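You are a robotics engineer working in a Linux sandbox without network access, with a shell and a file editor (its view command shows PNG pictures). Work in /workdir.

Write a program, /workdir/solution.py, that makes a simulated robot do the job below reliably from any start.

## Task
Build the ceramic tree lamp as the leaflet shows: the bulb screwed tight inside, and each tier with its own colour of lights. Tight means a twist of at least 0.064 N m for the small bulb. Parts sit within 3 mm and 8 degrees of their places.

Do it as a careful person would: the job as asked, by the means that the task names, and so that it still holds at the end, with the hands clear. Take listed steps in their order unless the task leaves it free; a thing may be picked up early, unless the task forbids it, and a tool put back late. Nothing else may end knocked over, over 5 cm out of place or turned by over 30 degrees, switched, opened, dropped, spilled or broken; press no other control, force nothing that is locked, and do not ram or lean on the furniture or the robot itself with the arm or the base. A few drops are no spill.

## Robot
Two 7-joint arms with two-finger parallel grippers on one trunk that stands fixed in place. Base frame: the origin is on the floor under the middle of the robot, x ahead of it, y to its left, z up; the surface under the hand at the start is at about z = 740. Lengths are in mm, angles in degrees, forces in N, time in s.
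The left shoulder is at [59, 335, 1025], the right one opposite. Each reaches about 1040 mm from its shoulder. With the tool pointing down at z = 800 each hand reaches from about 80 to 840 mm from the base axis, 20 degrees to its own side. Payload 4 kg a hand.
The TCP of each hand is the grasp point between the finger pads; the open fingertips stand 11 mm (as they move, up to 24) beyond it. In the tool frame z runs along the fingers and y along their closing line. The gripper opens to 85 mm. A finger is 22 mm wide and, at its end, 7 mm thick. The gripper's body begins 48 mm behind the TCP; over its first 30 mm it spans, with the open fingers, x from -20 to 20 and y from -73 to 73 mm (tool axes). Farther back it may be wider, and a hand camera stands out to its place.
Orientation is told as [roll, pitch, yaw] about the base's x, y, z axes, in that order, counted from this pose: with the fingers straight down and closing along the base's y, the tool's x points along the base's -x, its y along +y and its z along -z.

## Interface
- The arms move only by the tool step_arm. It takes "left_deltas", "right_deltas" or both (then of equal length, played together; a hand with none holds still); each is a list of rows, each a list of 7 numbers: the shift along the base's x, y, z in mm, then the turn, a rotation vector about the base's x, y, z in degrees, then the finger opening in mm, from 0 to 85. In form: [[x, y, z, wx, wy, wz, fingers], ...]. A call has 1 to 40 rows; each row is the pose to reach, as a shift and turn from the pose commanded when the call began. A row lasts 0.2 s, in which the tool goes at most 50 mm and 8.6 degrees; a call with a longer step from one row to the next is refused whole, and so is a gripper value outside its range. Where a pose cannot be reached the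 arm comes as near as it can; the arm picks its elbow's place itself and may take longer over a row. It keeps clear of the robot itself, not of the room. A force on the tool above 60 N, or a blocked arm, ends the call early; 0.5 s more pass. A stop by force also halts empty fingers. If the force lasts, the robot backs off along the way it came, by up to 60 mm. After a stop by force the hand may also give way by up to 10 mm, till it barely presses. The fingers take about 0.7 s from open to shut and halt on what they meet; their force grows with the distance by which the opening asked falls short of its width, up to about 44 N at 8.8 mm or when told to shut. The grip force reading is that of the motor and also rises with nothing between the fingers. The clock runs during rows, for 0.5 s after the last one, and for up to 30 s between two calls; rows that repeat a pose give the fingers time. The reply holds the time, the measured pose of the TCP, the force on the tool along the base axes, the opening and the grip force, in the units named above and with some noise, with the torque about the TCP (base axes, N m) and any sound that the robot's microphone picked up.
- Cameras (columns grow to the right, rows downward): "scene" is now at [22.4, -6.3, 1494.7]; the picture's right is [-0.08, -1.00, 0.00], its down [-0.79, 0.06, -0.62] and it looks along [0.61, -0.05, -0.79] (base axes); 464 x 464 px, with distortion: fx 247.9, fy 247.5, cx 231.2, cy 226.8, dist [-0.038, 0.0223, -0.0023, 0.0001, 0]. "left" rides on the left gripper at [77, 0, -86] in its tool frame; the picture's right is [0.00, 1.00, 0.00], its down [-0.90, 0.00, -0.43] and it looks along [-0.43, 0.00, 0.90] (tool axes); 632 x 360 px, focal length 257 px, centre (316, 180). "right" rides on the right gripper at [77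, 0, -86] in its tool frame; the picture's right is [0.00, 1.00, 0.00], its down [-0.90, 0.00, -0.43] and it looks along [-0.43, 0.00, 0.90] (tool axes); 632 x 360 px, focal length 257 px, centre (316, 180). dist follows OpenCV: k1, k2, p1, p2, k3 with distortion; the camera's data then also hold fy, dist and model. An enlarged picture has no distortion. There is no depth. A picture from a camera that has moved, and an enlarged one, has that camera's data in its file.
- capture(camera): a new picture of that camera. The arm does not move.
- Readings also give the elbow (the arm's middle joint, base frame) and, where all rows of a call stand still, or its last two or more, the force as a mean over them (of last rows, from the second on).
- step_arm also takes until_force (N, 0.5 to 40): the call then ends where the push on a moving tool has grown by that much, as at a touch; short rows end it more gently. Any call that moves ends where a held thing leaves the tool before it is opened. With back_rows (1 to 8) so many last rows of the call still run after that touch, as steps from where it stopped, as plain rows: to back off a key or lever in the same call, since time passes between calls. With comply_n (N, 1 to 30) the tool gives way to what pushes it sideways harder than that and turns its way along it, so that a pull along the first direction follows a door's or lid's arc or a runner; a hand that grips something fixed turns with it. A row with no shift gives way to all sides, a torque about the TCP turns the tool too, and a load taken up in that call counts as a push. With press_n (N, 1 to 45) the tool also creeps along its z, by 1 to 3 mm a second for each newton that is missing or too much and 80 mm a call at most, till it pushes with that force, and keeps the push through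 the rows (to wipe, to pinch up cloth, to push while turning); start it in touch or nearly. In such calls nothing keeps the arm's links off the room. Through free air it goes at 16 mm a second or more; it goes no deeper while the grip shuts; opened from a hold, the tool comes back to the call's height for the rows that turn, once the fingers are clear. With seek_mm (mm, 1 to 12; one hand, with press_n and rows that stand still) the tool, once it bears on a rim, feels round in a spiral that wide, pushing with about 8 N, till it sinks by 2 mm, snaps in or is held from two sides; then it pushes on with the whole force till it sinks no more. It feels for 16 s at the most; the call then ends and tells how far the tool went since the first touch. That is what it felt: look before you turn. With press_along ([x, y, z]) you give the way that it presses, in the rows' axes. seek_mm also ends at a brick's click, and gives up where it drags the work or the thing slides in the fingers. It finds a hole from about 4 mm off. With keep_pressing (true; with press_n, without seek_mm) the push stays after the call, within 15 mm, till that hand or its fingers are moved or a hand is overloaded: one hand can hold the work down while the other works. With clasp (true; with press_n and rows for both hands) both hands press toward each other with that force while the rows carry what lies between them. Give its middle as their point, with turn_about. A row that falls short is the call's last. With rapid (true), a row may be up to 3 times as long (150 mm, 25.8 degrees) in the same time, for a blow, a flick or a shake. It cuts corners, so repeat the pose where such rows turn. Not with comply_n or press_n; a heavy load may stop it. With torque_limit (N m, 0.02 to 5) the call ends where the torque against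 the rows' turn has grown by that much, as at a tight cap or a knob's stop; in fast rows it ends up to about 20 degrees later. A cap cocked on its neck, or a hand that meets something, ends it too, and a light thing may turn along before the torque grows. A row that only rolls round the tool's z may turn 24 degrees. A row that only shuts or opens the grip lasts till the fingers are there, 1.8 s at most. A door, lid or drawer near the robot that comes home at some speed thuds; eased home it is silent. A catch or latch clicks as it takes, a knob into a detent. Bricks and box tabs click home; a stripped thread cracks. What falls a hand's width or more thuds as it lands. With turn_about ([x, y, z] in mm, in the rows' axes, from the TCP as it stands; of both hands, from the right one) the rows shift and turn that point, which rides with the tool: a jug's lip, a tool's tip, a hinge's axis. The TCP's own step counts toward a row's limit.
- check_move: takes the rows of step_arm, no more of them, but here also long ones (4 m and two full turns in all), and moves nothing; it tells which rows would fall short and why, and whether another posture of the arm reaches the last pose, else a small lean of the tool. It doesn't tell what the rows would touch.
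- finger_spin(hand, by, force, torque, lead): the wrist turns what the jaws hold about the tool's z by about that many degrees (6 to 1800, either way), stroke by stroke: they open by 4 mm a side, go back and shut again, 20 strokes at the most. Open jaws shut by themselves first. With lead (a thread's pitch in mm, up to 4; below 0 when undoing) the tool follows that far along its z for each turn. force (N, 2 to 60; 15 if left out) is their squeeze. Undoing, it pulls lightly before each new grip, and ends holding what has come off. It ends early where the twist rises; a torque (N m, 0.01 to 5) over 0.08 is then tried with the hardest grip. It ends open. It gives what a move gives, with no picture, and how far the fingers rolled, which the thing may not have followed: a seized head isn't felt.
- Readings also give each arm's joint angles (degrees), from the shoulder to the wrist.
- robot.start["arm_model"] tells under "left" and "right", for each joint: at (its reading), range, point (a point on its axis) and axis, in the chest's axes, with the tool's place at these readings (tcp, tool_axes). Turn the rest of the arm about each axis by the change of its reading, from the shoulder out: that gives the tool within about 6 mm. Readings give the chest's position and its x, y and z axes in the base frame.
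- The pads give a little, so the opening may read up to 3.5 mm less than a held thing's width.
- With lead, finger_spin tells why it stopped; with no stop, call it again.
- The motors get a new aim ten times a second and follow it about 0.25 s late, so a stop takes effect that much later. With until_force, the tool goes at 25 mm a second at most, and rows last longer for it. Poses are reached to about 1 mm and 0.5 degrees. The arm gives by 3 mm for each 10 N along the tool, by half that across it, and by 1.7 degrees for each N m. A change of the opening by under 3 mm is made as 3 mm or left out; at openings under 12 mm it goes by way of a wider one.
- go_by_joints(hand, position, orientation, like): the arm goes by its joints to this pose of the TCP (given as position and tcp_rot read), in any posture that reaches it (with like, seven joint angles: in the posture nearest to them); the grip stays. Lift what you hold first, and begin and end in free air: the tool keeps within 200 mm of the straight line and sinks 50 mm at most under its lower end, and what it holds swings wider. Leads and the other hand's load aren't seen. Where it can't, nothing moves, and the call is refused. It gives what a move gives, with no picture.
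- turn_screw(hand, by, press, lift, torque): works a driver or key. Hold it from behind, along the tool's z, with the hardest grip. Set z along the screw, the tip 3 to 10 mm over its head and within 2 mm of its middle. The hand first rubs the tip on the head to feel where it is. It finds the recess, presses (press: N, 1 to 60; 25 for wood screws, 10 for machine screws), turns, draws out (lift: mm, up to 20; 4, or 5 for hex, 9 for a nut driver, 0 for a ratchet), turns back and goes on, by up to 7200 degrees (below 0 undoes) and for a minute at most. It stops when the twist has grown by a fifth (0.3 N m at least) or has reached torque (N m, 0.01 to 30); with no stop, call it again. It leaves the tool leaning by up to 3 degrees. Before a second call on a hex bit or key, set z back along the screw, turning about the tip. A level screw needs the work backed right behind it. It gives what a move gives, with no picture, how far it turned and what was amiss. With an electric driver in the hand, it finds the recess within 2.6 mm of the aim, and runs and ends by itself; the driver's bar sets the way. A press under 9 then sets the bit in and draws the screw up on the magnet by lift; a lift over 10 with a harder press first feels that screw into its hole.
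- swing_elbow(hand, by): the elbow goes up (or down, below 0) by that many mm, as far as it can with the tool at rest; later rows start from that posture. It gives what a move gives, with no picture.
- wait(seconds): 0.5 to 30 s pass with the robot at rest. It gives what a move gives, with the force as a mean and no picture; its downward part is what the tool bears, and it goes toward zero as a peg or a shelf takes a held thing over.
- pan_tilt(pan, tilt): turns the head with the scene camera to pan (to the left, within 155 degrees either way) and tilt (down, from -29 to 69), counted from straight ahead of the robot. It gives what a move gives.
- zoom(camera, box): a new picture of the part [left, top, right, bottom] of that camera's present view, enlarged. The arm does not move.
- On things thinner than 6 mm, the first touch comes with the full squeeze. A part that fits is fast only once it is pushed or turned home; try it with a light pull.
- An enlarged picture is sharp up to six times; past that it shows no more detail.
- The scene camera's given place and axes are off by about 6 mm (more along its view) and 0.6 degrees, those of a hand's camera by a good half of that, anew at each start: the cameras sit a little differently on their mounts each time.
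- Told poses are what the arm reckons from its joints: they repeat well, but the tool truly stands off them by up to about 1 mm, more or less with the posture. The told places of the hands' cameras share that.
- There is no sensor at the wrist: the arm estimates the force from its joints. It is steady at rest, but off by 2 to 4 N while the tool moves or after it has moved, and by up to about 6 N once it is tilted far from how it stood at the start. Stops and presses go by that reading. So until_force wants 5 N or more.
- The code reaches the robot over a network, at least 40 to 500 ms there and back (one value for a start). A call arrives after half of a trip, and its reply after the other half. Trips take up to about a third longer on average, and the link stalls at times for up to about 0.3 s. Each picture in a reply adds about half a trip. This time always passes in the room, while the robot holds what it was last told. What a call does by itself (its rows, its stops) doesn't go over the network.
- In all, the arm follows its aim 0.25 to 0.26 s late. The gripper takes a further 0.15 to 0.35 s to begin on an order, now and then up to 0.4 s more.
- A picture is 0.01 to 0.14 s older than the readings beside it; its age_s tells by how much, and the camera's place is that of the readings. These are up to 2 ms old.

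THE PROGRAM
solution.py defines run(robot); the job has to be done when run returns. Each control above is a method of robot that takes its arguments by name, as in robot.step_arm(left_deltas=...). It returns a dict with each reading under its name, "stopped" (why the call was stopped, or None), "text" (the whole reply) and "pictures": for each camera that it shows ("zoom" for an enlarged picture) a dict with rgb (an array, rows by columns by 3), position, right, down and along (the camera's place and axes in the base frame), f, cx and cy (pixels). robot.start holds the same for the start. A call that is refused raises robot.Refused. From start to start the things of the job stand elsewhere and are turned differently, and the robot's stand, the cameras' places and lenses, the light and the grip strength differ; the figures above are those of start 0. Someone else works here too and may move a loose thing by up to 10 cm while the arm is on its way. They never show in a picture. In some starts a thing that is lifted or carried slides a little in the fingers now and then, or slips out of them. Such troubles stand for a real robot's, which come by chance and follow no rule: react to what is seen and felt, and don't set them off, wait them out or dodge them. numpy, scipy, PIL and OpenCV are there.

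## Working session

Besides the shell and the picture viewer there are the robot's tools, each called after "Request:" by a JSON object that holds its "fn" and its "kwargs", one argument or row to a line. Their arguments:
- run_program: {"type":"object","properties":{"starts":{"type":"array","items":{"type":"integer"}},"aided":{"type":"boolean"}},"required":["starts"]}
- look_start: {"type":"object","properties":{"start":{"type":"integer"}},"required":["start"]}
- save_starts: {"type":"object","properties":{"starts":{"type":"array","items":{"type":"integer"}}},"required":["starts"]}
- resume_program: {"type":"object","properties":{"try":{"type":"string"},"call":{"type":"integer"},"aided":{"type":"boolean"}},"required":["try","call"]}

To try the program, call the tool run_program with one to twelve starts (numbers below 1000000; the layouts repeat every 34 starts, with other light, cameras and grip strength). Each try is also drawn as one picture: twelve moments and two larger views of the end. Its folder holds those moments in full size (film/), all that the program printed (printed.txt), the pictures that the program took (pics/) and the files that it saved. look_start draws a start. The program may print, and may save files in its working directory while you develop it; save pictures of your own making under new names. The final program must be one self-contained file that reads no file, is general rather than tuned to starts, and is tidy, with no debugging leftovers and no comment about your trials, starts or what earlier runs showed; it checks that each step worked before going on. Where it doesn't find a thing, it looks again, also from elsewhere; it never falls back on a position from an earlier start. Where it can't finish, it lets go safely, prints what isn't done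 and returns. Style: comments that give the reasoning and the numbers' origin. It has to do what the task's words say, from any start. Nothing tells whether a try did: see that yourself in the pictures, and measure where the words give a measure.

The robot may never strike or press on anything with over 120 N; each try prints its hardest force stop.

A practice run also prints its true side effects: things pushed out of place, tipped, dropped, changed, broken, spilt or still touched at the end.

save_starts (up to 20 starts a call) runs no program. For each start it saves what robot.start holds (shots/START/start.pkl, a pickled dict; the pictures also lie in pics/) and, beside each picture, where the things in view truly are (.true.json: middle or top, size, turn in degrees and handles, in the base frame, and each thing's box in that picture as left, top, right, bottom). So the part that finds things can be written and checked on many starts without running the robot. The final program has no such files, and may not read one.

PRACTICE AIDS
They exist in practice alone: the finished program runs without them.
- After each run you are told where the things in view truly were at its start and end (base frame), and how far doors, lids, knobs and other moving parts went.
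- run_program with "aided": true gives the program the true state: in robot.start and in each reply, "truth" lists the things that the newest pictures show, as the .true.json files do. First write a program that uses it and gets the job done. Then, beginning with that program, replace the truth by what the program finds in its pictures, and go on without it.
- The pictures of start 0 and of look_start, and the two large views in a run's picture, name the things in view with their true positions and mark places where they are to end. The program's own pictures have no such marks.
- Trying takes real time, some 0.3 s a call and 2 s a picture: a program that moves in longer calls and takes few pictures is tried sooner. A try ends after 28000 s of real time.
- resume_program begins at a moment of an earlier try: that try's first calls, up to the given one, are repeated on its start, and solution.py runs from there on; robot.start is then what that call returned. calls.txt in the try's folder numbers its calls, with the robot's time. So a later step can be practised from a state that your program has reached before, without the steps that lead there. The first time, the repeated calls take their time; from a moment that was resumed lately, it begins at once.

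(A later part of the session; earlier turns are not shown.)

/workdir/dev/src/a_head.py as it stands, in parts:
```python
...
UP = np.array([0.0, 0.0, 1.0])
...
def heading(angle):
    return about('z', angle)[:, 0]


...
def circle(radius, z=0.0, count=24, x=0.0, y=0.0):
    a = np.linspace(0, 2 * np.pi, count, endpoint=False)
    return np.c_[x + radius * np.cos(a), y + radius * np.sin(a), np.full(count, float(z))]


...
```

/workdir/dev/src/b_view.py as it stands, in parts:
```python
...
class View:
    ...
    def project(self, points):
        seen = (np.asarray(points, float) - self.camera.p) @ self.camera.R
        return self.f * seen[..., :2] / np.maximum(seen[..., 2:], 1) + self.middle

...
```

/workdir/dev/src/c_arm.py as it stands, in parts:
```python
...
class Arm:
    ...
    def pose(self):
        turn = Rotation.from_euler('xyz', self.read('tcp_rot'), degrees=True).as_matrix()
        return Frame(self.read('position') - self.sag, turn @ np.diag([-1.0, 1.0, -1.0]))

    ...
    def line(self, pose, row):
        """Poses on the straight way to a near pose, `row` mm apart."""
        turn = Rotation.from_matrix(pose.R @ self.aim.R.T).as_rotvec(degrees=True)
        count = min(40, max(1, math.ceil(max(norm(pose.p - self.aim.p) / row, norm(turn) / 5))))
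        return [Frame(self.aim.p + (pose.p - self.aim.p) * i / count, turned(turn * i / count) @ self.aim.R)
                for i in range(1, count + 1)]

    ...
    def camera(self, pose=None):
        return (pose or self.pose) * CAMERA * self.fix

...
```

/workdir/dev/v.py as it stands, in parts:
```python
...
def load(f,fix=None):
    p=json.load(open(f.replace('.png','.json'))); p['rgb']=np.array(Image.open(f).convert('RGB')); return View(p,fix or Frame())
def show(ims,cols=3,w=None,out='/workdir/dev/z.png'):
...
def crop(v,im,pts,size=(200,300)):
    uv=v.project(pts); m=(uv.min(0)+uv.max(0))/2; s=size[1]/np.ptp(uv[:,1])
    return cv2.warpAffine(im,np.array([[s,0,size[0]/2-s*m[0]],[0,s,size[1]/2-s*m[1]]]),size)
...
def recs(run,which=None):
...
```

```bash
cd /workdir; sed -n 188,312p runs/036_start419/log.txt | cut -c1-200 | grep -v "feel \[[-0-9]*\.[1-9]" | head -80; cd dev; python3 - <<'E'
from v import *
for v in recs('036_start419'):
    if any(t and t.kind=='tip' for t in v.things) or (v.load and v.load.kind=='tip'):
        print(v.n,v.tag,[ (t.kind,t.pose.p,round(t.pose.yaw,1)) for t in v.things], v.info)
E
```

```text
  906   #111 deep None [-0.4 -0.6 1.5] [-1.9 0.1 1.5]
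  912   #112 placed 0.96 0.64 [-0.4 -0.4 0.0] [1.3 -0.5 0.0]
  912 == step tip after call 456
  912 take tip left 0.03 [45.2 0.0 -0.0] [371.9 565.2 795.6] 18.00 16.00
  916   #113 wide
  916   #114 close (0.78 True) [1.6 0.0 0.0] 9.58
  924   #115 gripped 1 [0.3 -0.2 -0.0] [0.0 0.0 -0.0] 18.10
  926 put tip [467.4 267.8 912.0] [31.7 0.0 -0.2]
  932   #116 hover 1 [-0.0 0.1 -0.1] [-0.0 0.0 0.0] 18.10
  938   feel [0.0 0.0 0.0] stopped in row 10 (left hand): 7.94 [-2.2 -0.3 2.1] 18.10
Trying again: the tip does not go home.
 1008 TROUBLE ([470.2 265.0 981.6] 18.10)
 1009 == step tip after call 522
 1009 put tip [467.4 267.8 912.0] [346.7 0.0 -0.2]
 1014   #117 hover 1 [-0.0 0.1 0.0] [-0.0 0.0 -0.0] 18.10
 1019   feel [0.0 0.0 0.0] stopped in row 7 (left hand):  10.85 [-1.8 0.6 -0.6] 18.10
Trying again: the tip does not go home.
 1089 TROUBLE ([469.6 265.5 983.3] 18.10)
 1090 put tip [530.7 436.3 740.0] [344.7 0.0 -0.2]
 1096   #118 hover 1 [0.0 -0.1 0.1] [0.0 -0.0 -0.0] 17.80
 1104   feel [0.0 0.0 0.0] stopped in row 19 (left hand): 0.39 [-2.1 -0.8 1.2] 17.80
 1114 straighten left [-35.4 25.4 59.6 96.2 -14.8 90.1 22.6] [-77.4 18.3 -1.1 94.7 0.4 87.3 0.0]
 1114   #119 over 2
 1114 == step tip after call 598
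 1126   #120 lamp ([0.4 1.7 0.0] [-1.1 0.4 0.0] [-0.7 -0.5 0.0] [1.0 -0.2 0.0])
 1126 == step tip after call 601
 1126 take tip left 0.04 [359.5 0.0 -0.0] [528.3 437.3 795.6] 18.00 16.00
 1132   #121 wide
 1132   #122 close (0.77 True) [1.5 -0.4 0.0] -2.85
 1141   #123 gripped 1 [0.1 0.7 -0.0] [-0.0 0.0 -0.0] 18.10
 1143 put tip [467.4 267.8 912.0] [32.0 0.3 0.3]
 1148   #124 hover 1 [0.1 -0.2 0.9] [0.0 -0.2 0.0] 18.10
 1153   feel [0.0 0.0 0.0] stopped in row 10 (left hand): 8.36 [-1.2 0.0 0.4] 18.10
Trying again: the tip does not go home.
 1223 TROUBLE ([470.4 264.3 978.7] 18.10)
 1224 == step tip after call 667
 1224 put tip [467.4 267.8 912.0] [347.0 0.1 0.3]
 1229   #125 hover 1 [0.0 0.0 0.5] [-0.0 -0.1 0.0] 18.10
 1234   feel [0.0 0.0 0.0] stopped in row 7 (left hand):  11.87 [-1.6 0.1 2.6] 18.10
Trying again: the tip does not go home.
 1303 TROUBLE ([470.3 264.8 980.9] 18.10)
 1304 put tip [530.7 436.3 740.0] [345.0 0.0 0.3]
 1310   #126 hover 1 [-0.0 0.0 -0.4] [-0.0 0.1 -0.0] 18.10
 1317   feel [0.0 0.0 0.0] stopped in row 18 (left hand): 0.20 [-1.3 -1.1 0.9] 18.10
 1324   #127 over 2
 1324 == step tip after call 742
 1335   #128 lamp ([-0.3 2.8 0.0] [-0.9 0.3 0.0] [0.7 0.2 0.0] [1.6 1.7 0.0])
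 1335 == step tip after call 745
 1335 take tip left 0.02 [18.9 0.0 -0.0] [530.2 436.8 795.6] 18.00 16.00
 1340   #129 wide
 1340   #130 close (0.77 True) [1.2 -0.2 0.0] 0.95
 1348   #131 gripped 0 [0.0 0.0 0.0] [0.0 0.0 0.0] 18.10
 1350 put tip [467.4 267.8 912.0] [346.7 0.1 -0.2]
 1355   #132 hover 1 [0.0 0.4 0.1] [-0.0 -0.0 -0.0] 18.10
 1362   feel [0.0 0.0 0.0] stopped in row 18 (left hand): 0.08 [-1.1 -2.5 0.9] 18.10
 1372   #133 seated 1 [-0.6 0.7 0.0] 0.03 [-0.7 0.8 0.0] 15.69
 1372 == step star after call 767
 1372 take star left 0.19 [260.3 0.0 -0.0] [327.3 93.8 797.7] 12.00 16.00
 1376   #134 wide
 1376   #135 close (0.91 True) [-0.7 -0.9 0.0] 9.14
 1384   #136 gripped 0.68 [-0.0 -0.6 0.0] [0.0 0.0 0.0] 11.80
0 over [('large', array([530.64, 439.83, 740.  ]), -85.5), ('medium', array([505.38,  96.87, 740.  ]), -95.8), ('tip', array([379.94, 560.04, 740.  ]), -89.8), ('small', array([359.05,  -9.78, 740.  ]), -84.1), ('base', array([475.99, 262.83, 740.  ]), -90.6), ('bulb', array([331.01, 489.55, 750.9 ]), 165.3), ('red', array([473.09, 550.14, 740.  ]), -89.8), ('red', array([296.51, 543.68, 740.  ]), -89.8), ('red', array([606.25, 258.51, 740.  ]), -89.8), ('red', array([265.73,  36.86, 740.  ]), -89.8), ('yellow', array([261.88, 194.95, 740.  ]), -89.8), ('yellow', array([281.01, 512.66, 740.  ]), -89.8), ('yellow', array([405.53, 369.81, 740.  ]), -89.8), ('yellow', array([254.72,  82.09, 740.  ]), -89.8), ('star', array([334.89,  88.18, 747.  ]), -98.9), ('blue', array([266.86, 475.16, 740.  ]), -89.8), ('blue', array([594.19, 209.78, 740.  ]), -89.8), ('blue', array([448.79, -16.2 , 740.  ]), -89.8), ('blue', array([298.93, -91.73, 740.  ]), -89.8)] (19)
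1 over [('large', array([521.38, 444.66, 740.  ]), -85.6), ('medium', array([496.14, 103.25, 740.  ]), -95.8), ('tip', array([371.9 , 565.21, 740.  ]), -89.8), ('small', array([351.32,  -3.03, 740.  ]), -84.0), ('base', array([467.28, 268.18, 740.  ]), -90.6), ('bulb', array([323.26, 495.01, 750.9 ]), 164.5), ('red', array([464.4 , 554.89, 740.  ]), -89.8), ('red', array([288.99, 548.99, 740.  ]), -89.8), ('red', array([595.98, 264.01, 740.  ]), -89.8), ('red', array([258.7 ,  43.15, 740.  ]), -89.8), ('yellow', array([254.78, 200.66, 740.  ]), -89.8), ('yellow', array([273.58, 517.97, 740.  ]), -89.8), ('yellow', array([397.36, 375.03, 740.  ]), -89.8), ('yellow', array([247.75,  88.17, 740.  ]), -89.8), ('star', array([327.32,  93.78, 747.  ]), -99.3), ('blue', array([259.52, 480.49, 740.  ]), -89.8), ('blue', array([584.04, 215.57, 740.  ]), -89.8), ('blue', array([440.16,  -9.19, 740.  ]), -89.8), ('blue', array([291.74, -84.67, 740.  ]), -89.8)] (19)
3 wide [('large', array([521.38, 444.66, 740.  ]), -85.6), ('medium', array([496.14, 103.25, 740.  ]), -95.8), ('tip', array([371.9 , 565.21, 740.  ]), -89.8), ('small', array([351.32,  -3.03, 740.  ]), -84.0), ('bulb', array([323.26, 495.01, 750.9 ]), 164.5), ('red', array([464.4 , 554.89, 740.  ]), -89.8), ('red', array([288.99, 548.99, 740.  ]), -89.8), ('red', array([595.98, 264.01, 740.  ]), -89.8), ('red', array([258.7 ,  43.15, 740.  ]), -89.8), ('yellow', array([254.78, 200.66, 740.  ]), -89.8), ('yellow', array([274.21, 516.83, 740.  ]), -89.8), ('yellow', array([397.36, 375.03, 740.  ]), -89.8), ('yellow', array([247.75,  88.17, 740.  ]), -89.8), ('star', array([327.32,  93.78, 747.  ]), -99.3), ('blue', array([259.52, 480.49, 740.  ]), -89.8), ('blue', array([584.04, 215.57, 740.  ]), -89.8), ('blue', array([440.16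,  -9.19, 740.  ]), -89.8), ('blue', array([291.74, -84.67, 740.  ]), -89.8)] ()
7 wide [('large', array([521.38, 444.66, 740.  ]), -85.6), ('medium', array([496.14, 103.25, 740.  ]), -95.8), ('tip', array([371.9 , 565.21, 740.  ]), -89.8), ('small', array([351.32,  -3.03, 740.  ]), -84.0), ('red', array([464.4 , 554.89, 740.  ]), -89.8), ('red', array([288.99, 548.99, 740.  ]), -89.8), ('red', array([596.41, 263.36, 740.  ]), -89.8), ('red', array([258.7 ,  43.15, 740.  ]), -89.8), ('yellow', array([254.78, 200.66, 740.  ]), -89.8), ('yellow', array([274.21, 516.83, 740.  ]), -89.8), ('yellow', array([397.36, 375.03, 740.  ]), -89.8), ('yellow', array([247.75,  88.17, 740.  ]), -89.8), ('star', array([327.32,  93.78, 747.  ]), -99.3), ('blue', array([259.52, 480.49, 740.  ]), -89.8), ('blue', array([584.04, 215.57, 740.  ]), -89.8), ('blue', array([440.16,  -9.19, 740.  ]), -89.8), ('blue', array([291.74, -84.67, 740.  ]), -89.8), ('bulb', array([563.9 , 353.82, 750.9 ]), 120.0)] ()
14 wide [('large', array([521.38, 444.66, 740.  ]), -85.6), ('medium', array([496.14, 103.25, 740.  ]), -95.8), ('tip', array([371.9 , 565.21, 740.  ]), -89.8), ('small', array([351.32,  -3.03, 740.  ]), -84.0), ('red', array([464.4 , 554.89, 740.  ]), -89.8), ('red', array([288.99, 548.99, 740.  ]), -89.8), ('red', array([596.41, 263.36, 740.  ]), -89.8), ('red', array([258.7 ,  43.15, 740.  ]), -89.8), ('yellow', array([254.78, 200.66, 740.  ]), -89.8), ('yellow', array([274.21, 516.83, 740.  ]), -89.8), ('yellow', array([397.36, 375.03, 740.  ]), -89.8), ('yellow', array([247.75,  88.17, 740.  ]), -89.8), ('star', array([327.32,  93.78, 747.  ]), -99.3), ('blue', array([259.52, 480.49, 740.  ]), -89.8), ('blue', array([584.04, 215.57, 740.  ]), -89.8), ('blue', array([440.16,  -9.19, 740.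  ]), -89.8), ('blue', array([291.74, -84.67, 740.  ]), -89.8)] ()
19 wide [('medium', array([496.14, 103.25, 740.  ]), -95.8), ('tip', array([371.9 , 565.21, 740.  ]), -89.8), ('small', array([351.32,  -3.03, 740.  ]), -84.0), ('red', array([465.64, 553.94, 740.  ]), -89.8), ('red', array([288.99, 548.99, 740.  ]), -89.8), ('red', array([596.41, 263.36, 740.  ]), -89.8), ('red', array([258.7 ,  43.15, 740.  ]), -89.8), ('yellow', array([254.78, 200.66, 740.  ]), -89.8), ('yellow', array([274.21, 516.83, 740.  ]), -89.8), ('yellow', array([397.36, 375.03, 740.  ]), -89.8), ('yellow', array([247.75,  88.17, 740.  ]), -89.8), ('star', array([327.32,  93.78, 747.  ]), -99.3), ('blue', array([259.52, 480.49, 740.  ]), -89.8), ('blue', array([584.04, 215.57, 740.  ]), -89.8), ('blue', array([440.16,  -9.19, 740.  ]), -89.8), ('blue', array([291.74, -84.67, 740.  ]), -89.8)] ()
26 wide [('medium', array([496.14, 103.25, 740.  ]), -95.8), ('tip', array([371.9 , 565.21, 740.  ]), -89.8), ('small', array([351.32,  -3.03, 740.  ]), -84.0), ('red', array([288.99, 548.99, 740.  ]), -89.8), ('red', array([596.41, 263.36, 740.  ]), -89.8), ('red', array([257.59,  43.33, 740.  ]), -89.8), ('yellow', array([254.78, 200.66, 740.  ]), -89.8), ('yellow', array([274.21, 516.83, 740.  ]), -89.8), ('yellow', array([397.36, 375.03, 740.  ]), -89.8), ('yellow', array([247.68,  89.26, 740.  ]), -89.8), ('star', array([327.32,  93.78, 747.  ]), -99.3), ('blue', array([259.52, 480.49, 740.  ]), -89.8), ('blue', array([584.04, 215.57, 740.  ]), -89.8), ('blue', array([440.16,  -9.19, 740.  ]), -89.8), ('blue', array([291.74, -84.67, 740.  ]), -89.8)] ()
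33 wide [('medium', array([496.14, 103.25, 740.  ]), -95.8), ('tip', array([371.9 , 565.21, 740.  ]), -89.8), ('small', array([351.32,  -3.03, 740.  ]), -84.0), ('red', array([288.99, 548.99, 740.  ]), -89.8), ('red', array([596.88, 263.09, 740.  ]), -89.8), ('yellow', array([254.78, 200.66, 740.  ]), -89.8), ('yellow', array([274.21, 516.83, 740.  ]), -89.8), ('yellow', array([397.36, 375.03, 740.  ]), -89.8), ('yellow', array([247.68,  89.26, 740.  ]), -89.8), ('star', array([327.32,  93.78, 747.  ]), -99.3), ('blue', array([259.52, 480.49, 740.  ]), -89.8), ('blue', array([584.04, 215.57, 740.  ]), -89.8), ('blue', array([440.16,  -9.19, 740.  ]), -89.8), ('blue', array([291.74, -84.67, 740.  ]), -89.8)] ()
40 wide [('medium', array([496.14, 103.25, 740.  ]), -95.8), ('tip', array([371.9 , 565.21, 740.  ]), -89.8), ('small', array([351.32,  -3.03, 740.  ]), -84.0), ('red', array([290.2 , 548.15, 740.  ]), -89.8), ('yellow', array([254.78, 200.66, 740.  ]), -89.8), ('yellow', array([274.85, 516.78, 740.  ]), -89.8), ('yellow', array([397.36, 375.03, 740.  ]), -89.8), ('yellow', array([247.68,  89.26, 740.  ]), -89.8), ('star', array([327.32,  93.78, 747.  ]), -99.3), ('blue', array([259.52, 480.49, 740.  ]), -89.8), ('blue', array([584.04, 215.57, 740.  ]), -89.8), ('blue', array([440.16,  -9.19, 740.  ]), -89.8), ('blue', array([291.74, -84.67, 740.  ]), -89.8)] ()
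47 wide [('medium', array([496.14, 103.25, 740.  ]), -95.8), ('tip', array([371.9 , 565.21, 740.  ]), -89.8), ('small', array([351.32,  -3.03, 740.  ]), -84.0), ('yellow', array([254.78, 200.66, 740.  ]), -89.8), ('yellow', array([274.85, 516.78, 740.  ]), -89.8), ('yellow', array([397.36, 375.03, 740.  ]), -89.8), ('yellow', array([247.68,  89.26, 740.  ]), -89.8), ('star', array([327.32,  93.78, 747.  ]), -99.3), ('blue', array([259.52, 480.49, 740.  ]), -89.8), ('blue', array([584.04, 215.57, 740.  ]), -89.8), ('blue', array([440.16,  -9.19, 740.  ]), -89.8), ('blue', array([291.74, -84.67, 740.  ]), -89.8)] ()
52 wide [('tip', array([371.9 , 565.21, 740.  ]), -89.8), ('small', array([351.32,  -3.03, 740.  ]), -84.0), ('yellow', array([254.78, 200.66, 740.  ]), -89.8), ('yellow', array([274.85, 516.78, 740.  ]), -89.8), ('yellow', array([397.39, 373.95, 740.  ]), -89.8), ('yellow', array([247.68,  89.26, 740.  ]), -89.8), ('star', array([327.32,  93.78, 747.  ]), -99.3), ('blue', array([259.52, 480.49, 740.  ]), -89.8), ('blue', array([584.04, 215.57, 740.  ]), -89.8), ('blue', array([440.16,  -9.19, 740.  ]), -89.8), ('blue', array([291.74, -84.67, 740.  ]), -89.8)] ()
59 wide [('tip', array([371.9 , 565.21, 740.  ]), -89.8), ('small', array([351.32,  -3.03, 740.  ]), -84.0), ('yellow', array([254.78, 200.66, 740.  ]), -89.8), ('yellow', array([274.85, 516.78, 740.  ]), -89.8), ('yellow', array([247.59,  88.57, 740.  ]), -89.8), ('star', array([327.32,  93.78, 747.  ]), -99.3), ('blue', array([259.52, 480.49, 740.  ]), -89.8), ('blue', array([584.04, 215.57, 740.  ]), -89.8), ('blue', array([440.16,  -9.19, 740.  ]), -89.8), ('blue', array([291.74, -84.67, 740.  ]), -89.8)] ()
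66 wide [('tip', array([371.9 , 565.21, 740.  ]), -89.8), ('small', array([351.32,  -3.03, 740.  ]), -84.0), ('yellow', array([254.78, 200.66, 740.  ]), -89.8), ('yellow', array([274.81, 517.74, 740.  ]), -89.8), ('star', array([327.32,  93.78, 747.  ]), -99.3), ('blue', array([259.52, 480.49, 740.  ]), -89.8), ('blue', array([584.04, 215.57, 740.  ]), -89.8), ('blue', array([440.16,  -9.19, 740.  ]), -89.8), ('blue', array([291.74, -84.67, 740.  ]), -89.8)] ()
73 wide [('tip', array([371.9 , 565.21, 740.  ]), -89.8), ('small', array([351.32,  -3.03, 740.  ]), -84.0), ('yellow', array([255.05, 201.14, 740.  ]), -89.8), ('star', array([327.32,  93.78, 747.  ]), -99.3), ('blue', array([259.52, 480.49, 740.  ]), -89.8), ('blue', array([584.04, 215.57, 740.  ]), -89.8), ('blue', array([440.16,  -9.19, 740.  ]), -89.8), ('blue', array([291.74, -84.67, 740.  ]), -89.8)] ()
80 wide [('tip', array([371.9 , 565.21, 740.  ]), -89.8), ('small', array([351.32,  -3.03, 740.  ]), -84.0), ('star', array([327.32,  93.78, 747.  ]), -99.3), ('blue', array([259.52, 480.49, 740.  ]), -89.8), ('blue', array([584.04, 215.57, 740.  ]), -89.8), ('blue', array([439.09,  -8.75, 740.  ]), -89.8), ('blue', array([289.85, -84.35, 740.  ]), -89.8)] ()
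85 wide [('tip', array([371.9 , 565.21, 740.  ]), -89.8), ('star', array([327.32,  93.78, 747.  ]), -99.3), ('blue', array([259.52, 480.49, 740.  ]), -89.8), ('blue', array([584.04, 215.57, 740.  ]), -89.8), ('blue', array([439.09,  -8.75, 740.  ]), -89.8), ('blue', array([289.8 , -84.07, 740.  ]), -89.8)] ()
92 wide [('tip', array([371.9 , 565.21, 740.  ]), -89.8), ('star', array([327.32,  93.78, 747.  ]), -99.3), ('blue', array([259.52, 480.49, 740.  ]), -89.8), ('blue', array([583.38, 214.46, 740.  ]), -89.8), ('blue', array([439.09,  -8.75, 740.  ]), -89.8)] ()
99 wide [('tip', array([371.9 , 565.21, 740.  ]), -89.8), ('star', array([327.32,  93.78, 747.  ]), -99.3), ('blue', array([259.52, 480.49, 740.  ]), -89.8), ('blue', array([438.72,  -9.28, 740.  ]), -89.8)] ()
106 wide [('tip', array([371.9 , 565.21, 740.  ]), -89.8), ('star', array([327.32,  93.78, 747.  ]), -99.3), ('blue', array([260.16, 480.15, 740.  ]), -89.8)] ()
113 wide [('tip', array([371.9 , 565.21, 740.  ]), -89.8), ('star', array([327.32,  93.78, 747.  ]), -99.3)] ()
114 close [('tip', array([373.48, 565.23, 740.  ]), -80.2)] ((0.78 True) [1.6 0.0 0.0] 9.58)
115 gripped [('tip', array([373.86, 565.36, 740.  ]), -80.2)] (1 [0.3 -0.2 -0.0] [0.0 0.0 -0.0] 18.10)
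116 hover [('tip', array([466.46, 268.36, 938.34]), -102.9)] (1 [-0.0 0.1 -0.1] [-0.0 0.0 0.0] 18.10)
117 hover [('tip', array([468.03, 268.3 , 938.55]), -102.8)] (1 [-0.0 0.1 0.0] [-0.0 0.0 -0.0] 18.10)
118 hover [('tip', array([530.43, 435.97, 766.79]), -59.8)] (1 [0.0 -0.1 0.1] [0.0 -0.0 -0.0] 17.80)
119 over [('tip', array([528.31, 437.34, 740.  ]), -45.5), ('star', array([327.32,  93.78, 747.  ]), -100.4), ('base', array([468.53, 268.62, 740.  ]), -103.0), ('bulb', array([468.53, 268.62, 770.  ]), 0.0), ('large', array([467.94, 269.  , 774.  ]), -103.0), ('red', array([400.34, 284.71, 783.  ]), -120.0), ('red', array([484.08, 336.73, 783.  ]), -120.0), ('red', array([452.06, 200.11, 783.  ]), -75.0), ('red', array([536.24, 251.48, 783.  ]), -135.0), ('medium', array([467.79, 268.43, 822.  ]), -102.8), ('yellow', array([423.86, 241.12, 831.3 ]), -45.0), ('yellow', array([440.33, 312.13, 831.3 ]), -90.0), ('yellow', array([511.87, 296.25, 831.3 ]), -105.0), ('yellow', array([495.27, 224.01, 831.3 ]), -120.0), ('small', array([467.43, 267.75, 868.  ]), -102.9), ('blue', array([459.05, 233.24, 877.2 ]), -135.0), ('blue', array([502.65, 259.22, 877.2 ]), -90.0), ('blue', array([475.71, 302.95, 877.2 ]), 30.0), ('blue', array([432.32, 275.71, 877.2 ]), -15.0)] (2)
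121 wide [('tip', array([528.31, 437.34, 740.  ]), -45.5), ('star', array([327.32,  93.78, 747.  ]), -100.4)] ()
122 close [('tip', array([529.84, 436.96, 740.  ]), -48.3)] ((0.77 True) [1.5 -0.4 0.0] -2.85)
123 gripped [('tip', array([529.97, 437.61, 740.  ]), -48.3)] (1 [0.1 0.7 -0.0] [-0.0 0.0 -0.0] 18.10)
124 hover [('tip', array([467.67, 268.51, 938.66]), -13.3)] (1 [0.1 -0.2 0.9] [0.0 -0.2 0.0] 18.10)
125 hover [('tip', array([467.46, 266.51, 938.77]), -12.7)] (1 [0.0 0.0 0.5] [-0.0 -0.1 0.0] 18.10)
126 hover [('tip', array([531.85, 435.92, 765.6 ]), 29.9)] (1 [-0.0 0.0 -0.4] [-0.0 0.1 -0.0] 18.10)
127 over [('tip', array([530.22, 436.79, 740.  ]), -71.1), ('star', array([327.32,  93.78, 747.  ]), -99.7), ('base', array([468.53, 268.62, 740.  ]), -103.0), ('bulb', array([468.53, 268.62, 770.  ]), 0.0), ('large', array([467.94, 269.  , 774.  ]), -103.0), ('red', array([400.34, 284.71, 783.  ]), -120.0), ('red', array([484.08, 336.73, 783.  ]), -120.0), ('red', array([452.06, 200.11, 783.  ]), -75.0), ('red', array([536.24, 251.48, 783.  ]), -135.0), ('medium', array([467.79, 268.43, 822.  ]), -102.8), ('yellow', array([423.86, 241.12, 831.3 ]), -45.0), ('yellow', array([440.33, 312.13, 831.3 ]), -90.0), ('yellow', array([511.87, 296.25, 831.3 ]), -105.0), ('yellow', array([495.27, 224.01, 831.3 ]), -120.0), ('small', array([467.43, 267.75, 868.  ]), -102.9), ('blue', array([459.05, 233.24, 877.2 ]), -135.0), ('blue', array([502.65, 259.22, 877.2 ]), -90.0), ('blue', array([475.71, 302.95, 877.2 ]), 30.0), ('blue', array([432.32, 275.71, 877.2 ]), -15.0)] (2)
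129 wide [('tip', array([530.22, 436.79, 740.  ]), -71.1), ('star', array([327.32,  93.78, 747.  ]), -99.7)] ()
130 close [('tip', array([531.4 , 436.55, 740.  ]), -70.1)] ((0.77 True) [1.2 -0.2 0.0] 0.95)
131 gripped [('tip', array([531.4 , 436.45, 740.  ]), -70.1)] (0 [0.0 0.0 0.0] [0.0 0.0 0.0] 18.10)
132 hover [('tip', array([467.11, 268.98, 937.48]), -103.2)] (1 [0.0 0.4 0.1] [-0.0 -0.0 -0.0] 18.10)
133 seated [('tip', array([466.8 , 268.45, 912.01]), -103.0)] (1 [-0.6 0.7 0.0] 0.03 [-0.7 0.8 0.0] 15.69)
```

```bash
cd /workdir/dev; cat > t83.py <<'E'
from v import *
ims=[]
for v in recs('036_start419',[114,122,130,133]):
    t=v.things[0]
    im=v.rgb.copy()
    for k in range(8):
        a,b=v.project(t.pose(np.array([27*heading(45*k)+3*UP,33*heading(45*k)+3*UP])))
        cv2.line(im,tuple(a.astype(int)),tuple(b.astype(int)),(255,0,255),1)
    ims.append(crop(v,im,t.pose(np.vstack([circle(36,0),circle(20,45)])),(450,450)))
    print(v.n,t.pose.yaw,v.camera.p-t.pose.p,v.f,v.size)
show(ims,2)
E
python3 t83.py; grep -n -i -A25 "truly\|at its end" ../runs/036_start419/printed.txt | head -40
```

```text
114 -80.18179103071014 [ 51.79  52.96 185.02] 1086.6 [632 360]
122 -48.30825857384076 [ 73.08  -0.47 185.  ] 1013.4 [632 360]
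130 -70.10658381178908 [ 68.97  24.3  184.61] 1014.9 [632 360]
133 -102.98383418116023 [  0.29  -1.04 209.24] 1276.7 [632 360]
```

View /workdir/dev/z.png

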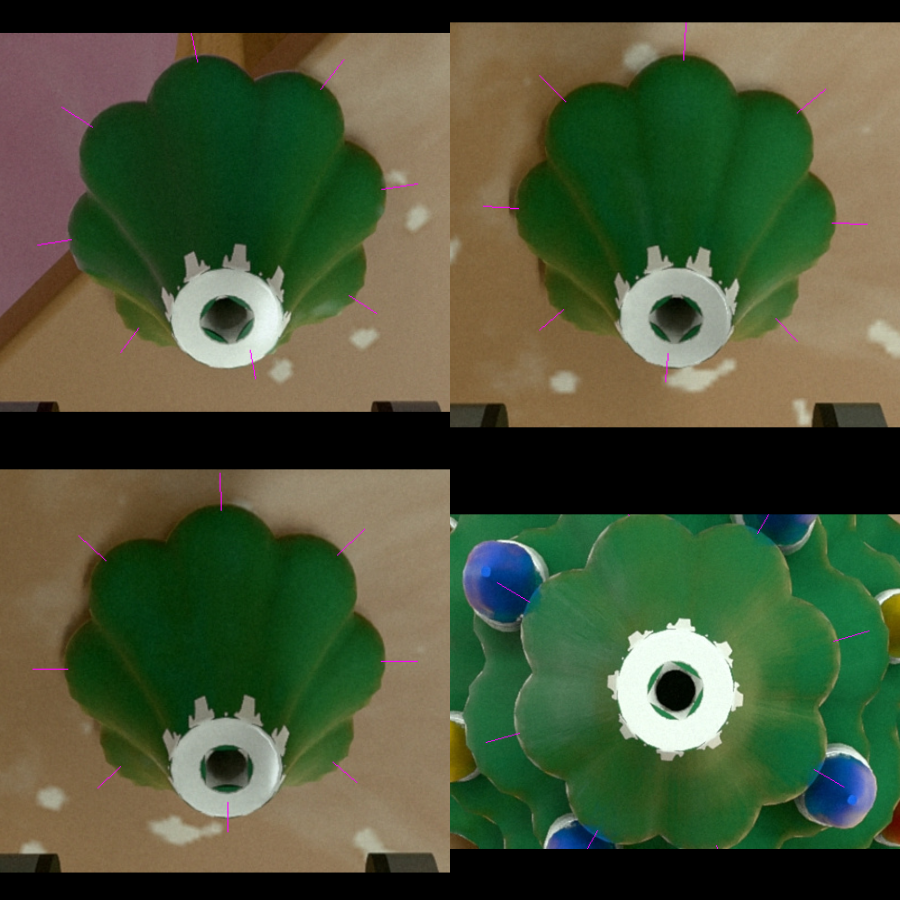

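```bash
cd /workdir/dev; cat > t83.py <<'E'
from v import *
ims=[]
for v in recs('036_start419',[115,116,117,123,124,125,131,132,126]):
    t=v.things[0]
    im=v.rgb.copy()
    for k in range(8):
        a,b=v.project(t.pose(np.array([27*heading(45*k)+2*UP,33*heading(45*k)+2*UP])))
        cv2.line(im,tuple(a.astype(int)),tuple(b.astype(int)),(255,0,255),1)
    c=crop(v,im,t.pose(np.vstack([circle(36,0),circle(20,45)])),(400,330)); cv2.putText(c,str(v.n)+v.tag,(4,16),0,.6,(255,255,255),2); ims.append(c)
show(ims,3)
E
python3 t83.py; sed -n 196,213p ../runs/036_start419/log.txt | cut -c1-120; cat src/i_hands.py | sed -n 1,162p
```

```text
  932   #116 hover 1 [-0.0 0.1 -0.1] [-0.0 0.0 0.0] 18.10
  938   feel [0.0 0.0 0.0] stopped in row 10 (left hand): 7.94 [-2.2 -0.3 2.1] 18.10
  942   feel [1.7 0.0 0.0] stopped in row 8 (left hand):  8.14 [-0.5 0.1 1.1] 18.10
  946   feel [-1.7 0.0 0.0] stopped in row 7 (left hand):  8.04 [-1.9 -0.2 1.7] 18.10
  951   feel [0.9 1.5 0.0] stopped in row 7 (left hand):  8.14 [-1.0 -0.2 1.4] 18.10
  956   feel [-0.9 -1.5 0.0] stopped in row 8 (left hand):  8.54 [-1.3 -0.3 1.7] 18.10
  960   feel [-0.8 1.5 0.0] stopped in row 7 (left hand):  8.74 [-0.7 -0.4 1.7] 18.10
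  964   feel [0.8 -1.5 0.0] stopped in row 8 (left hand):  8.04 [-2.1 0.5 0.8] 18.10
  968   feel [3.4 0.0 0.0] stopped in row 7 (left hand):  8.04 [-2.7 1.0 0.7] 18.10
  973   feel [2.8 2.0 0.0] stopped in row 8 (left hand):  9.24 [-1.5 -0.8 -0.4] 18.10
  977   feel [1.1 3.2 0.0] stopped in row 8 (left hand):  9.14 [-1.8 -0.6 2.0] 18.10
  981   feel [-1.1 3.2 0.0] stopped in row 8 (left hand):  10.24 [-0.4 -0.2 2.2] 18.10
  985   feel [-2.8 2.0 0.0] stopped in row 5 (left hand):  12.34 [-1.8 0.4 0.5] 18.10
  989   feel [-3.4 0.0 0.0] stopped in row 7 (left hand):  12.34 [-3.1 -0.3 1.0] 18.10
  994   feel [-2.8 -2.0 0.0] stopped in row 11 (left hand): 9.44 [-0.8 0.4 1.3] 18.10
  998   feel [-1.1 -3.2 0.0] stopped in row 5 (left hand):  11.94 [-1.5 1.1 0.3] 18.10
 1003   feel [1.1 -3.2 0.0] stopped in row 9 (left hand):  9.74 [-1.8 0.9 0.8] 18.10
 1007   feel [2.8 -2.0 0.0] stopped in row 7 (left hand):  10.44 [-1.5 0.9 0.2] 18.10

# ---------------------------------------------------------------- taking parts

class Taker(Bench):
    def __init__(self, robot):
        super().__init__(robot)
        self.failures = []                  # (arm, pose) where taking or placing has failed in the present step

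    def fee(self, arm, pose):
        """Changing arms and calibrating a camera take time; what failed is likely to fail again."""
        alike = sum(arm is other and norm(pose.p - failed.p) < 15 and norm(pose.R - failed.R) < 0.7
                    for other, failed in self.failures)
        return 0.35 * (arm is not self.busy) + 0.75 * (arm.white is None) + 2 * alike

    def nearest_arm(self, place):
        return max(self.arms, key=lambda arm: arm.slack(tool_pose(place, arm.outward(place))) + 15 * (arm is self.busy))

    def look_at(self, arm, targets, frame=None, distance=170.0, skip=0):
        """Goes where the targets are in view and takes a picture that shows the points `frame`."""
        if arm.white is None:
            self.calibrate(arm)
        for pose in itertools.islice(vantages(arm, targets, self.obstacles(), distance), 3 * skip, 3 * skip + 4):
            try:
                self.travel(arm, pose)
            except NoWay:
                continue
            arm.rest()
            return arm.look(targets if frame is None else frame)
        raise NoWay(f'the {arm.side} hand finds no place to look from')

    def refit(self, view, thing):
        """Corrects a loose part's pose by a picture.  Tells whether the part was seen well enough."""
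        if thing.aslant:
            thing.pose, count = fit_by_holes([view], thing, np.eye(3), np.array([3.0, 3, 3, 4, 4, 4]))
            self.last_refit = count  #D
            return count >= min(2, len(thing.shape.holes))
        mask = self.mask_for(view, thing.shape.colour, thing)
        fitted, overlap = fit_on_level(view, mask, thing)
        if 0.2 < overlap < 0.75 and thing.kind in ('star', *LIGHTS):        # it may have fallen, or lie otherwise
            other, better = identify(view, mask, view.project(fitted.middle), [thing.kind], self.tray.pose)
            if other.lying and better > max(0.78, overlap + 0.1) and view.shows(other.skin).all():
                fitted, overlap = other, better
        seen = overlap > 0.55 and view.shows(fitted.middle)
        exact = fit_exactly(view, fitted if seen else thing, 10)
        self.last_refit = (overlap, exact is not None)  #D
        pose = exact or (fitted.pose if seen and thing.kind in ('star', *LIGHTS) else None)
        thing.pose = pose or thing.pose
        return pose is not None

    def measure(self, arm, thing):
        """Looks at the part's neighbours, then closely at the part.  Any of them may have been moved."""
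        arm.rest()
        view = arm.look()
        for other in self.loose:
            if other.kind in LIGHTS and norm(other.middle - thing.middle) < 120:
                self.refit(view, other)
        rec('wide', arm, view, self, self.loose)  #D
        if not self.failures[:-1] and any(norm(other.middle - thing.middle) < 70 + other.shape.radius
                                          for colour in ('green', *LIGHTS) for other in self.strangers(view, colour, STOCK)):
            raise Trouble(f'something has been moved near the {thing}')
        view = arm.look(thing.surroundings)
        before = thing.pose  #D
        if not self.refit(view, thing):
            rec('unseen', arm, view, self, [thing], self.last_refit)  #D
            self.loose.remove(thing)
            raise Trouble(f'the {thing} is not where it was')
        rec('close', arm, view, self, [thing], self.last_refit, thing.pose.p - before.p, wrap(thing.pose.yaw - before.yaw))  #D

    def find_tier(self, arm, lost):
        """Looks down from several sides for a tier that has slipped out.  Returns its pose, or None."""
        top, views = lost.pose((lost.shape.height + 15) * UP), []
        for pose in vantages(arm, top + circle(50, count=4), self.obstacles(), 170):
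            if all(angle_between(arm.camera(pose).p - top, view.camera.p - top) > 16 for view in views):
                with contextlib.suppress(NoWay):
                    self.travel(arm, pose)
                    arm.rest()
                    views.append(arm.look(lost.pose.p + circle(lost.shape.radius + 60)))
                    whites, greens = ([self.mask_for(view, colour) for view in views] for colour in ('shaded white', 'green'))
                    found = fit_tier_in_space(views, whites, greens, lost.kind, lost.pose.p)
                    rec('space', arm, views[-1], self, [Thing(lost.kind, found)] if found else [], lost.pose.p, found and (found.p, found.tilt))  #D
                    if found or len(views) == 6:
                        return found
        return None

    def at_hand(self, kind):
        """The loose parts of a kind.  If none is known, a hand looks from above
        where the head can't see: first behind the lamp, then all round."""
        middle = self.tree[0].pose.p if self.tree else self.centre
        for far, way in itertools.product((140, 280), (0, 60, -60, 120, -120, 180)):
            spot = middle + far * heading(bearing(middle) + way)
            on_table = np.all(self.table[:, :2] @ spot[:2] + self.table[:, 2] < 40)
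            if on_table and all(thing.kind != kind for thing in self.loose):
                with contextlib.suppress(NoWay):
                    view = self.look_at(self.nearest_arm(spot + 100 * UP), [spot], spot + circle(160), distance=250)
                    self.discover(view)
                    rec('search', self.busy, view, self, self.loose, len(self.loose))  #D
        things = [thing for thing in self.loose if thing.kind == kind]
        if not things:
            raise Trouble(f'no {Thing(kind, None)} is in sight')
        return things

    def take(self, plan):
        """Goes to the part, measures it, takes it and lifts it."""
        arm, thing = plan.arm, plan.thing
        hand = thing.pose.inverse() * plan.grasp
        say('take', thing, arm.side, plan.cost, np.array(attitude(plan.grasp)), plan.grasp.p, plan.width, plan.spread)  #D
        if arm.white is None:
            self.calibrate(arm)
        self.failures.append((arm, plan.grasp))
        arm.grip = min(85.0, plan.width + plan.spread)
        self.travel(arm, plan.grasp.shifted(-STANDOFF * plan.grasp.R[:, 2]))
        self.measure(arm, thing)
        grasp = thing.pose * hand
        back = -grasp.R[:, 2]
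        if norm(grasp.p - plan.grasp.p) > 12 or norm(grasp.R - plan.grasp.R) > 0.3 or strain(
                arm, [grasp, grasp.shifted(20 * back)], arm.grip, self.obstacles(thing), leeway=1) == math.inf:
            raise NoWay(f'the grip on the {thing} has to be chosen anew')
        arm.follow(arm.line(grasp.shifted(0.8 * STANDOFF * back), 10))
        if arm.step(arm.line(grasp.shifted(8 * back), 5) + [grasp.shifted(k * back) for k in (5, 2.5, 0)], until_force=10):
            say(txt(self))  #D
            arm.back_off()
            raise Trouble(f'the fingers met something on their way to the {thing}')
        arm.fingers(0.0)
        pinched = thing.kind in LIGHTS and thing.lying
        if not (thing.shape.width if pinched else plan.width) - 4 < arm.opening < plan.width + 4:
            say(txt(self))  #D
            arm.fingers(min(85.0, plan.width + plan.spread))
            arm.back_off()
            raise Trouble(f'the fingers did not close on the {thing}')
        self.failures.pop()
        self.loose.remove(thing)
        if thing.kind == 'star' and not thing.lying:            # the pads turn its faces to lie on them
            thing.pose = standing(thing.pose.p, arm.pose.yaw)
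        if pinched and arm.opening < thing.shape.width + 4:
            skew = wrap(attitude(arm.pose)[0] - bearing(thing.pose.R[:, 2]), 180)
            thing.pose = nudged(thing, np.eye(3), np.array([0, 0, 0, 0, 0, skew]))
        arm.load = Thing(thing.kind, arm.pose.inverse() * thing.pose)
        self.check_load(arm, carried=False)
        arm.follow(arm.line(arm.aim.shifted(lift(thing, grasp)), 8))

    def check_load(self, arm, carried, also=()):
        """Measures how the part sits in the fingers, in a picture that also shows the points given.
        One picture can't tell a shift ahead from a slide downward: a part that still stands on
        the table can only be off ahead, and one that has been carried may have slid, before or after it was turned."""
        arm.rest()
        arm.check_grip()
        held, axes = arm.held, about('z', attitude(arm.pose)[0])
        view = arm.look(np.vstack([held.surroundings, *also]))
        if not carried:
            arm.lift_axes = arm.pose.R.T @ axes
        if held.shape.holes is not None:
            spread = (0.3, 0.3, 1.5, 0.3, 2, 0.5) if carried else (1.5, 2, 0.1, 0.3, 0.5, 2)
            pose, fit = fit_by_holes([view], held, axes, np.array(spread))
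        else:
            shifts = [(0, 0), (-1.2, 1.2), (-14, 1.5)] if carried else [(-2.4, 2.4), (-2.1, 2.1), (0, 0)]
            ranges, lifted = shifts + [(0, 0), (-12 * carried, 12 * carried), (0, 0)], arm.pose.R @ arm.lift_axes
            ways = [axes, lifted] if angle_between(lifted[:, 2], UP) > 20 else [axes]
            pose, fit = max((fit_by_edges(view, held, way, ranges) for way in ways), key=lambda fitted: fitted[1])
        rec('hover' if carried else 'gripped', arm, view, self, [Thing(held.kind, pose)], fit, axes.T @ (pose.p - held.pose.p), axes.T @ Rotation.from_matrix(pose.R @ held.pose.R.T).as_rotvec(degrees=True), arm.opening)  #D
        if fit > 0.45:
            arm.load.pose = arm.pose.inverse() * pose
        return view
```

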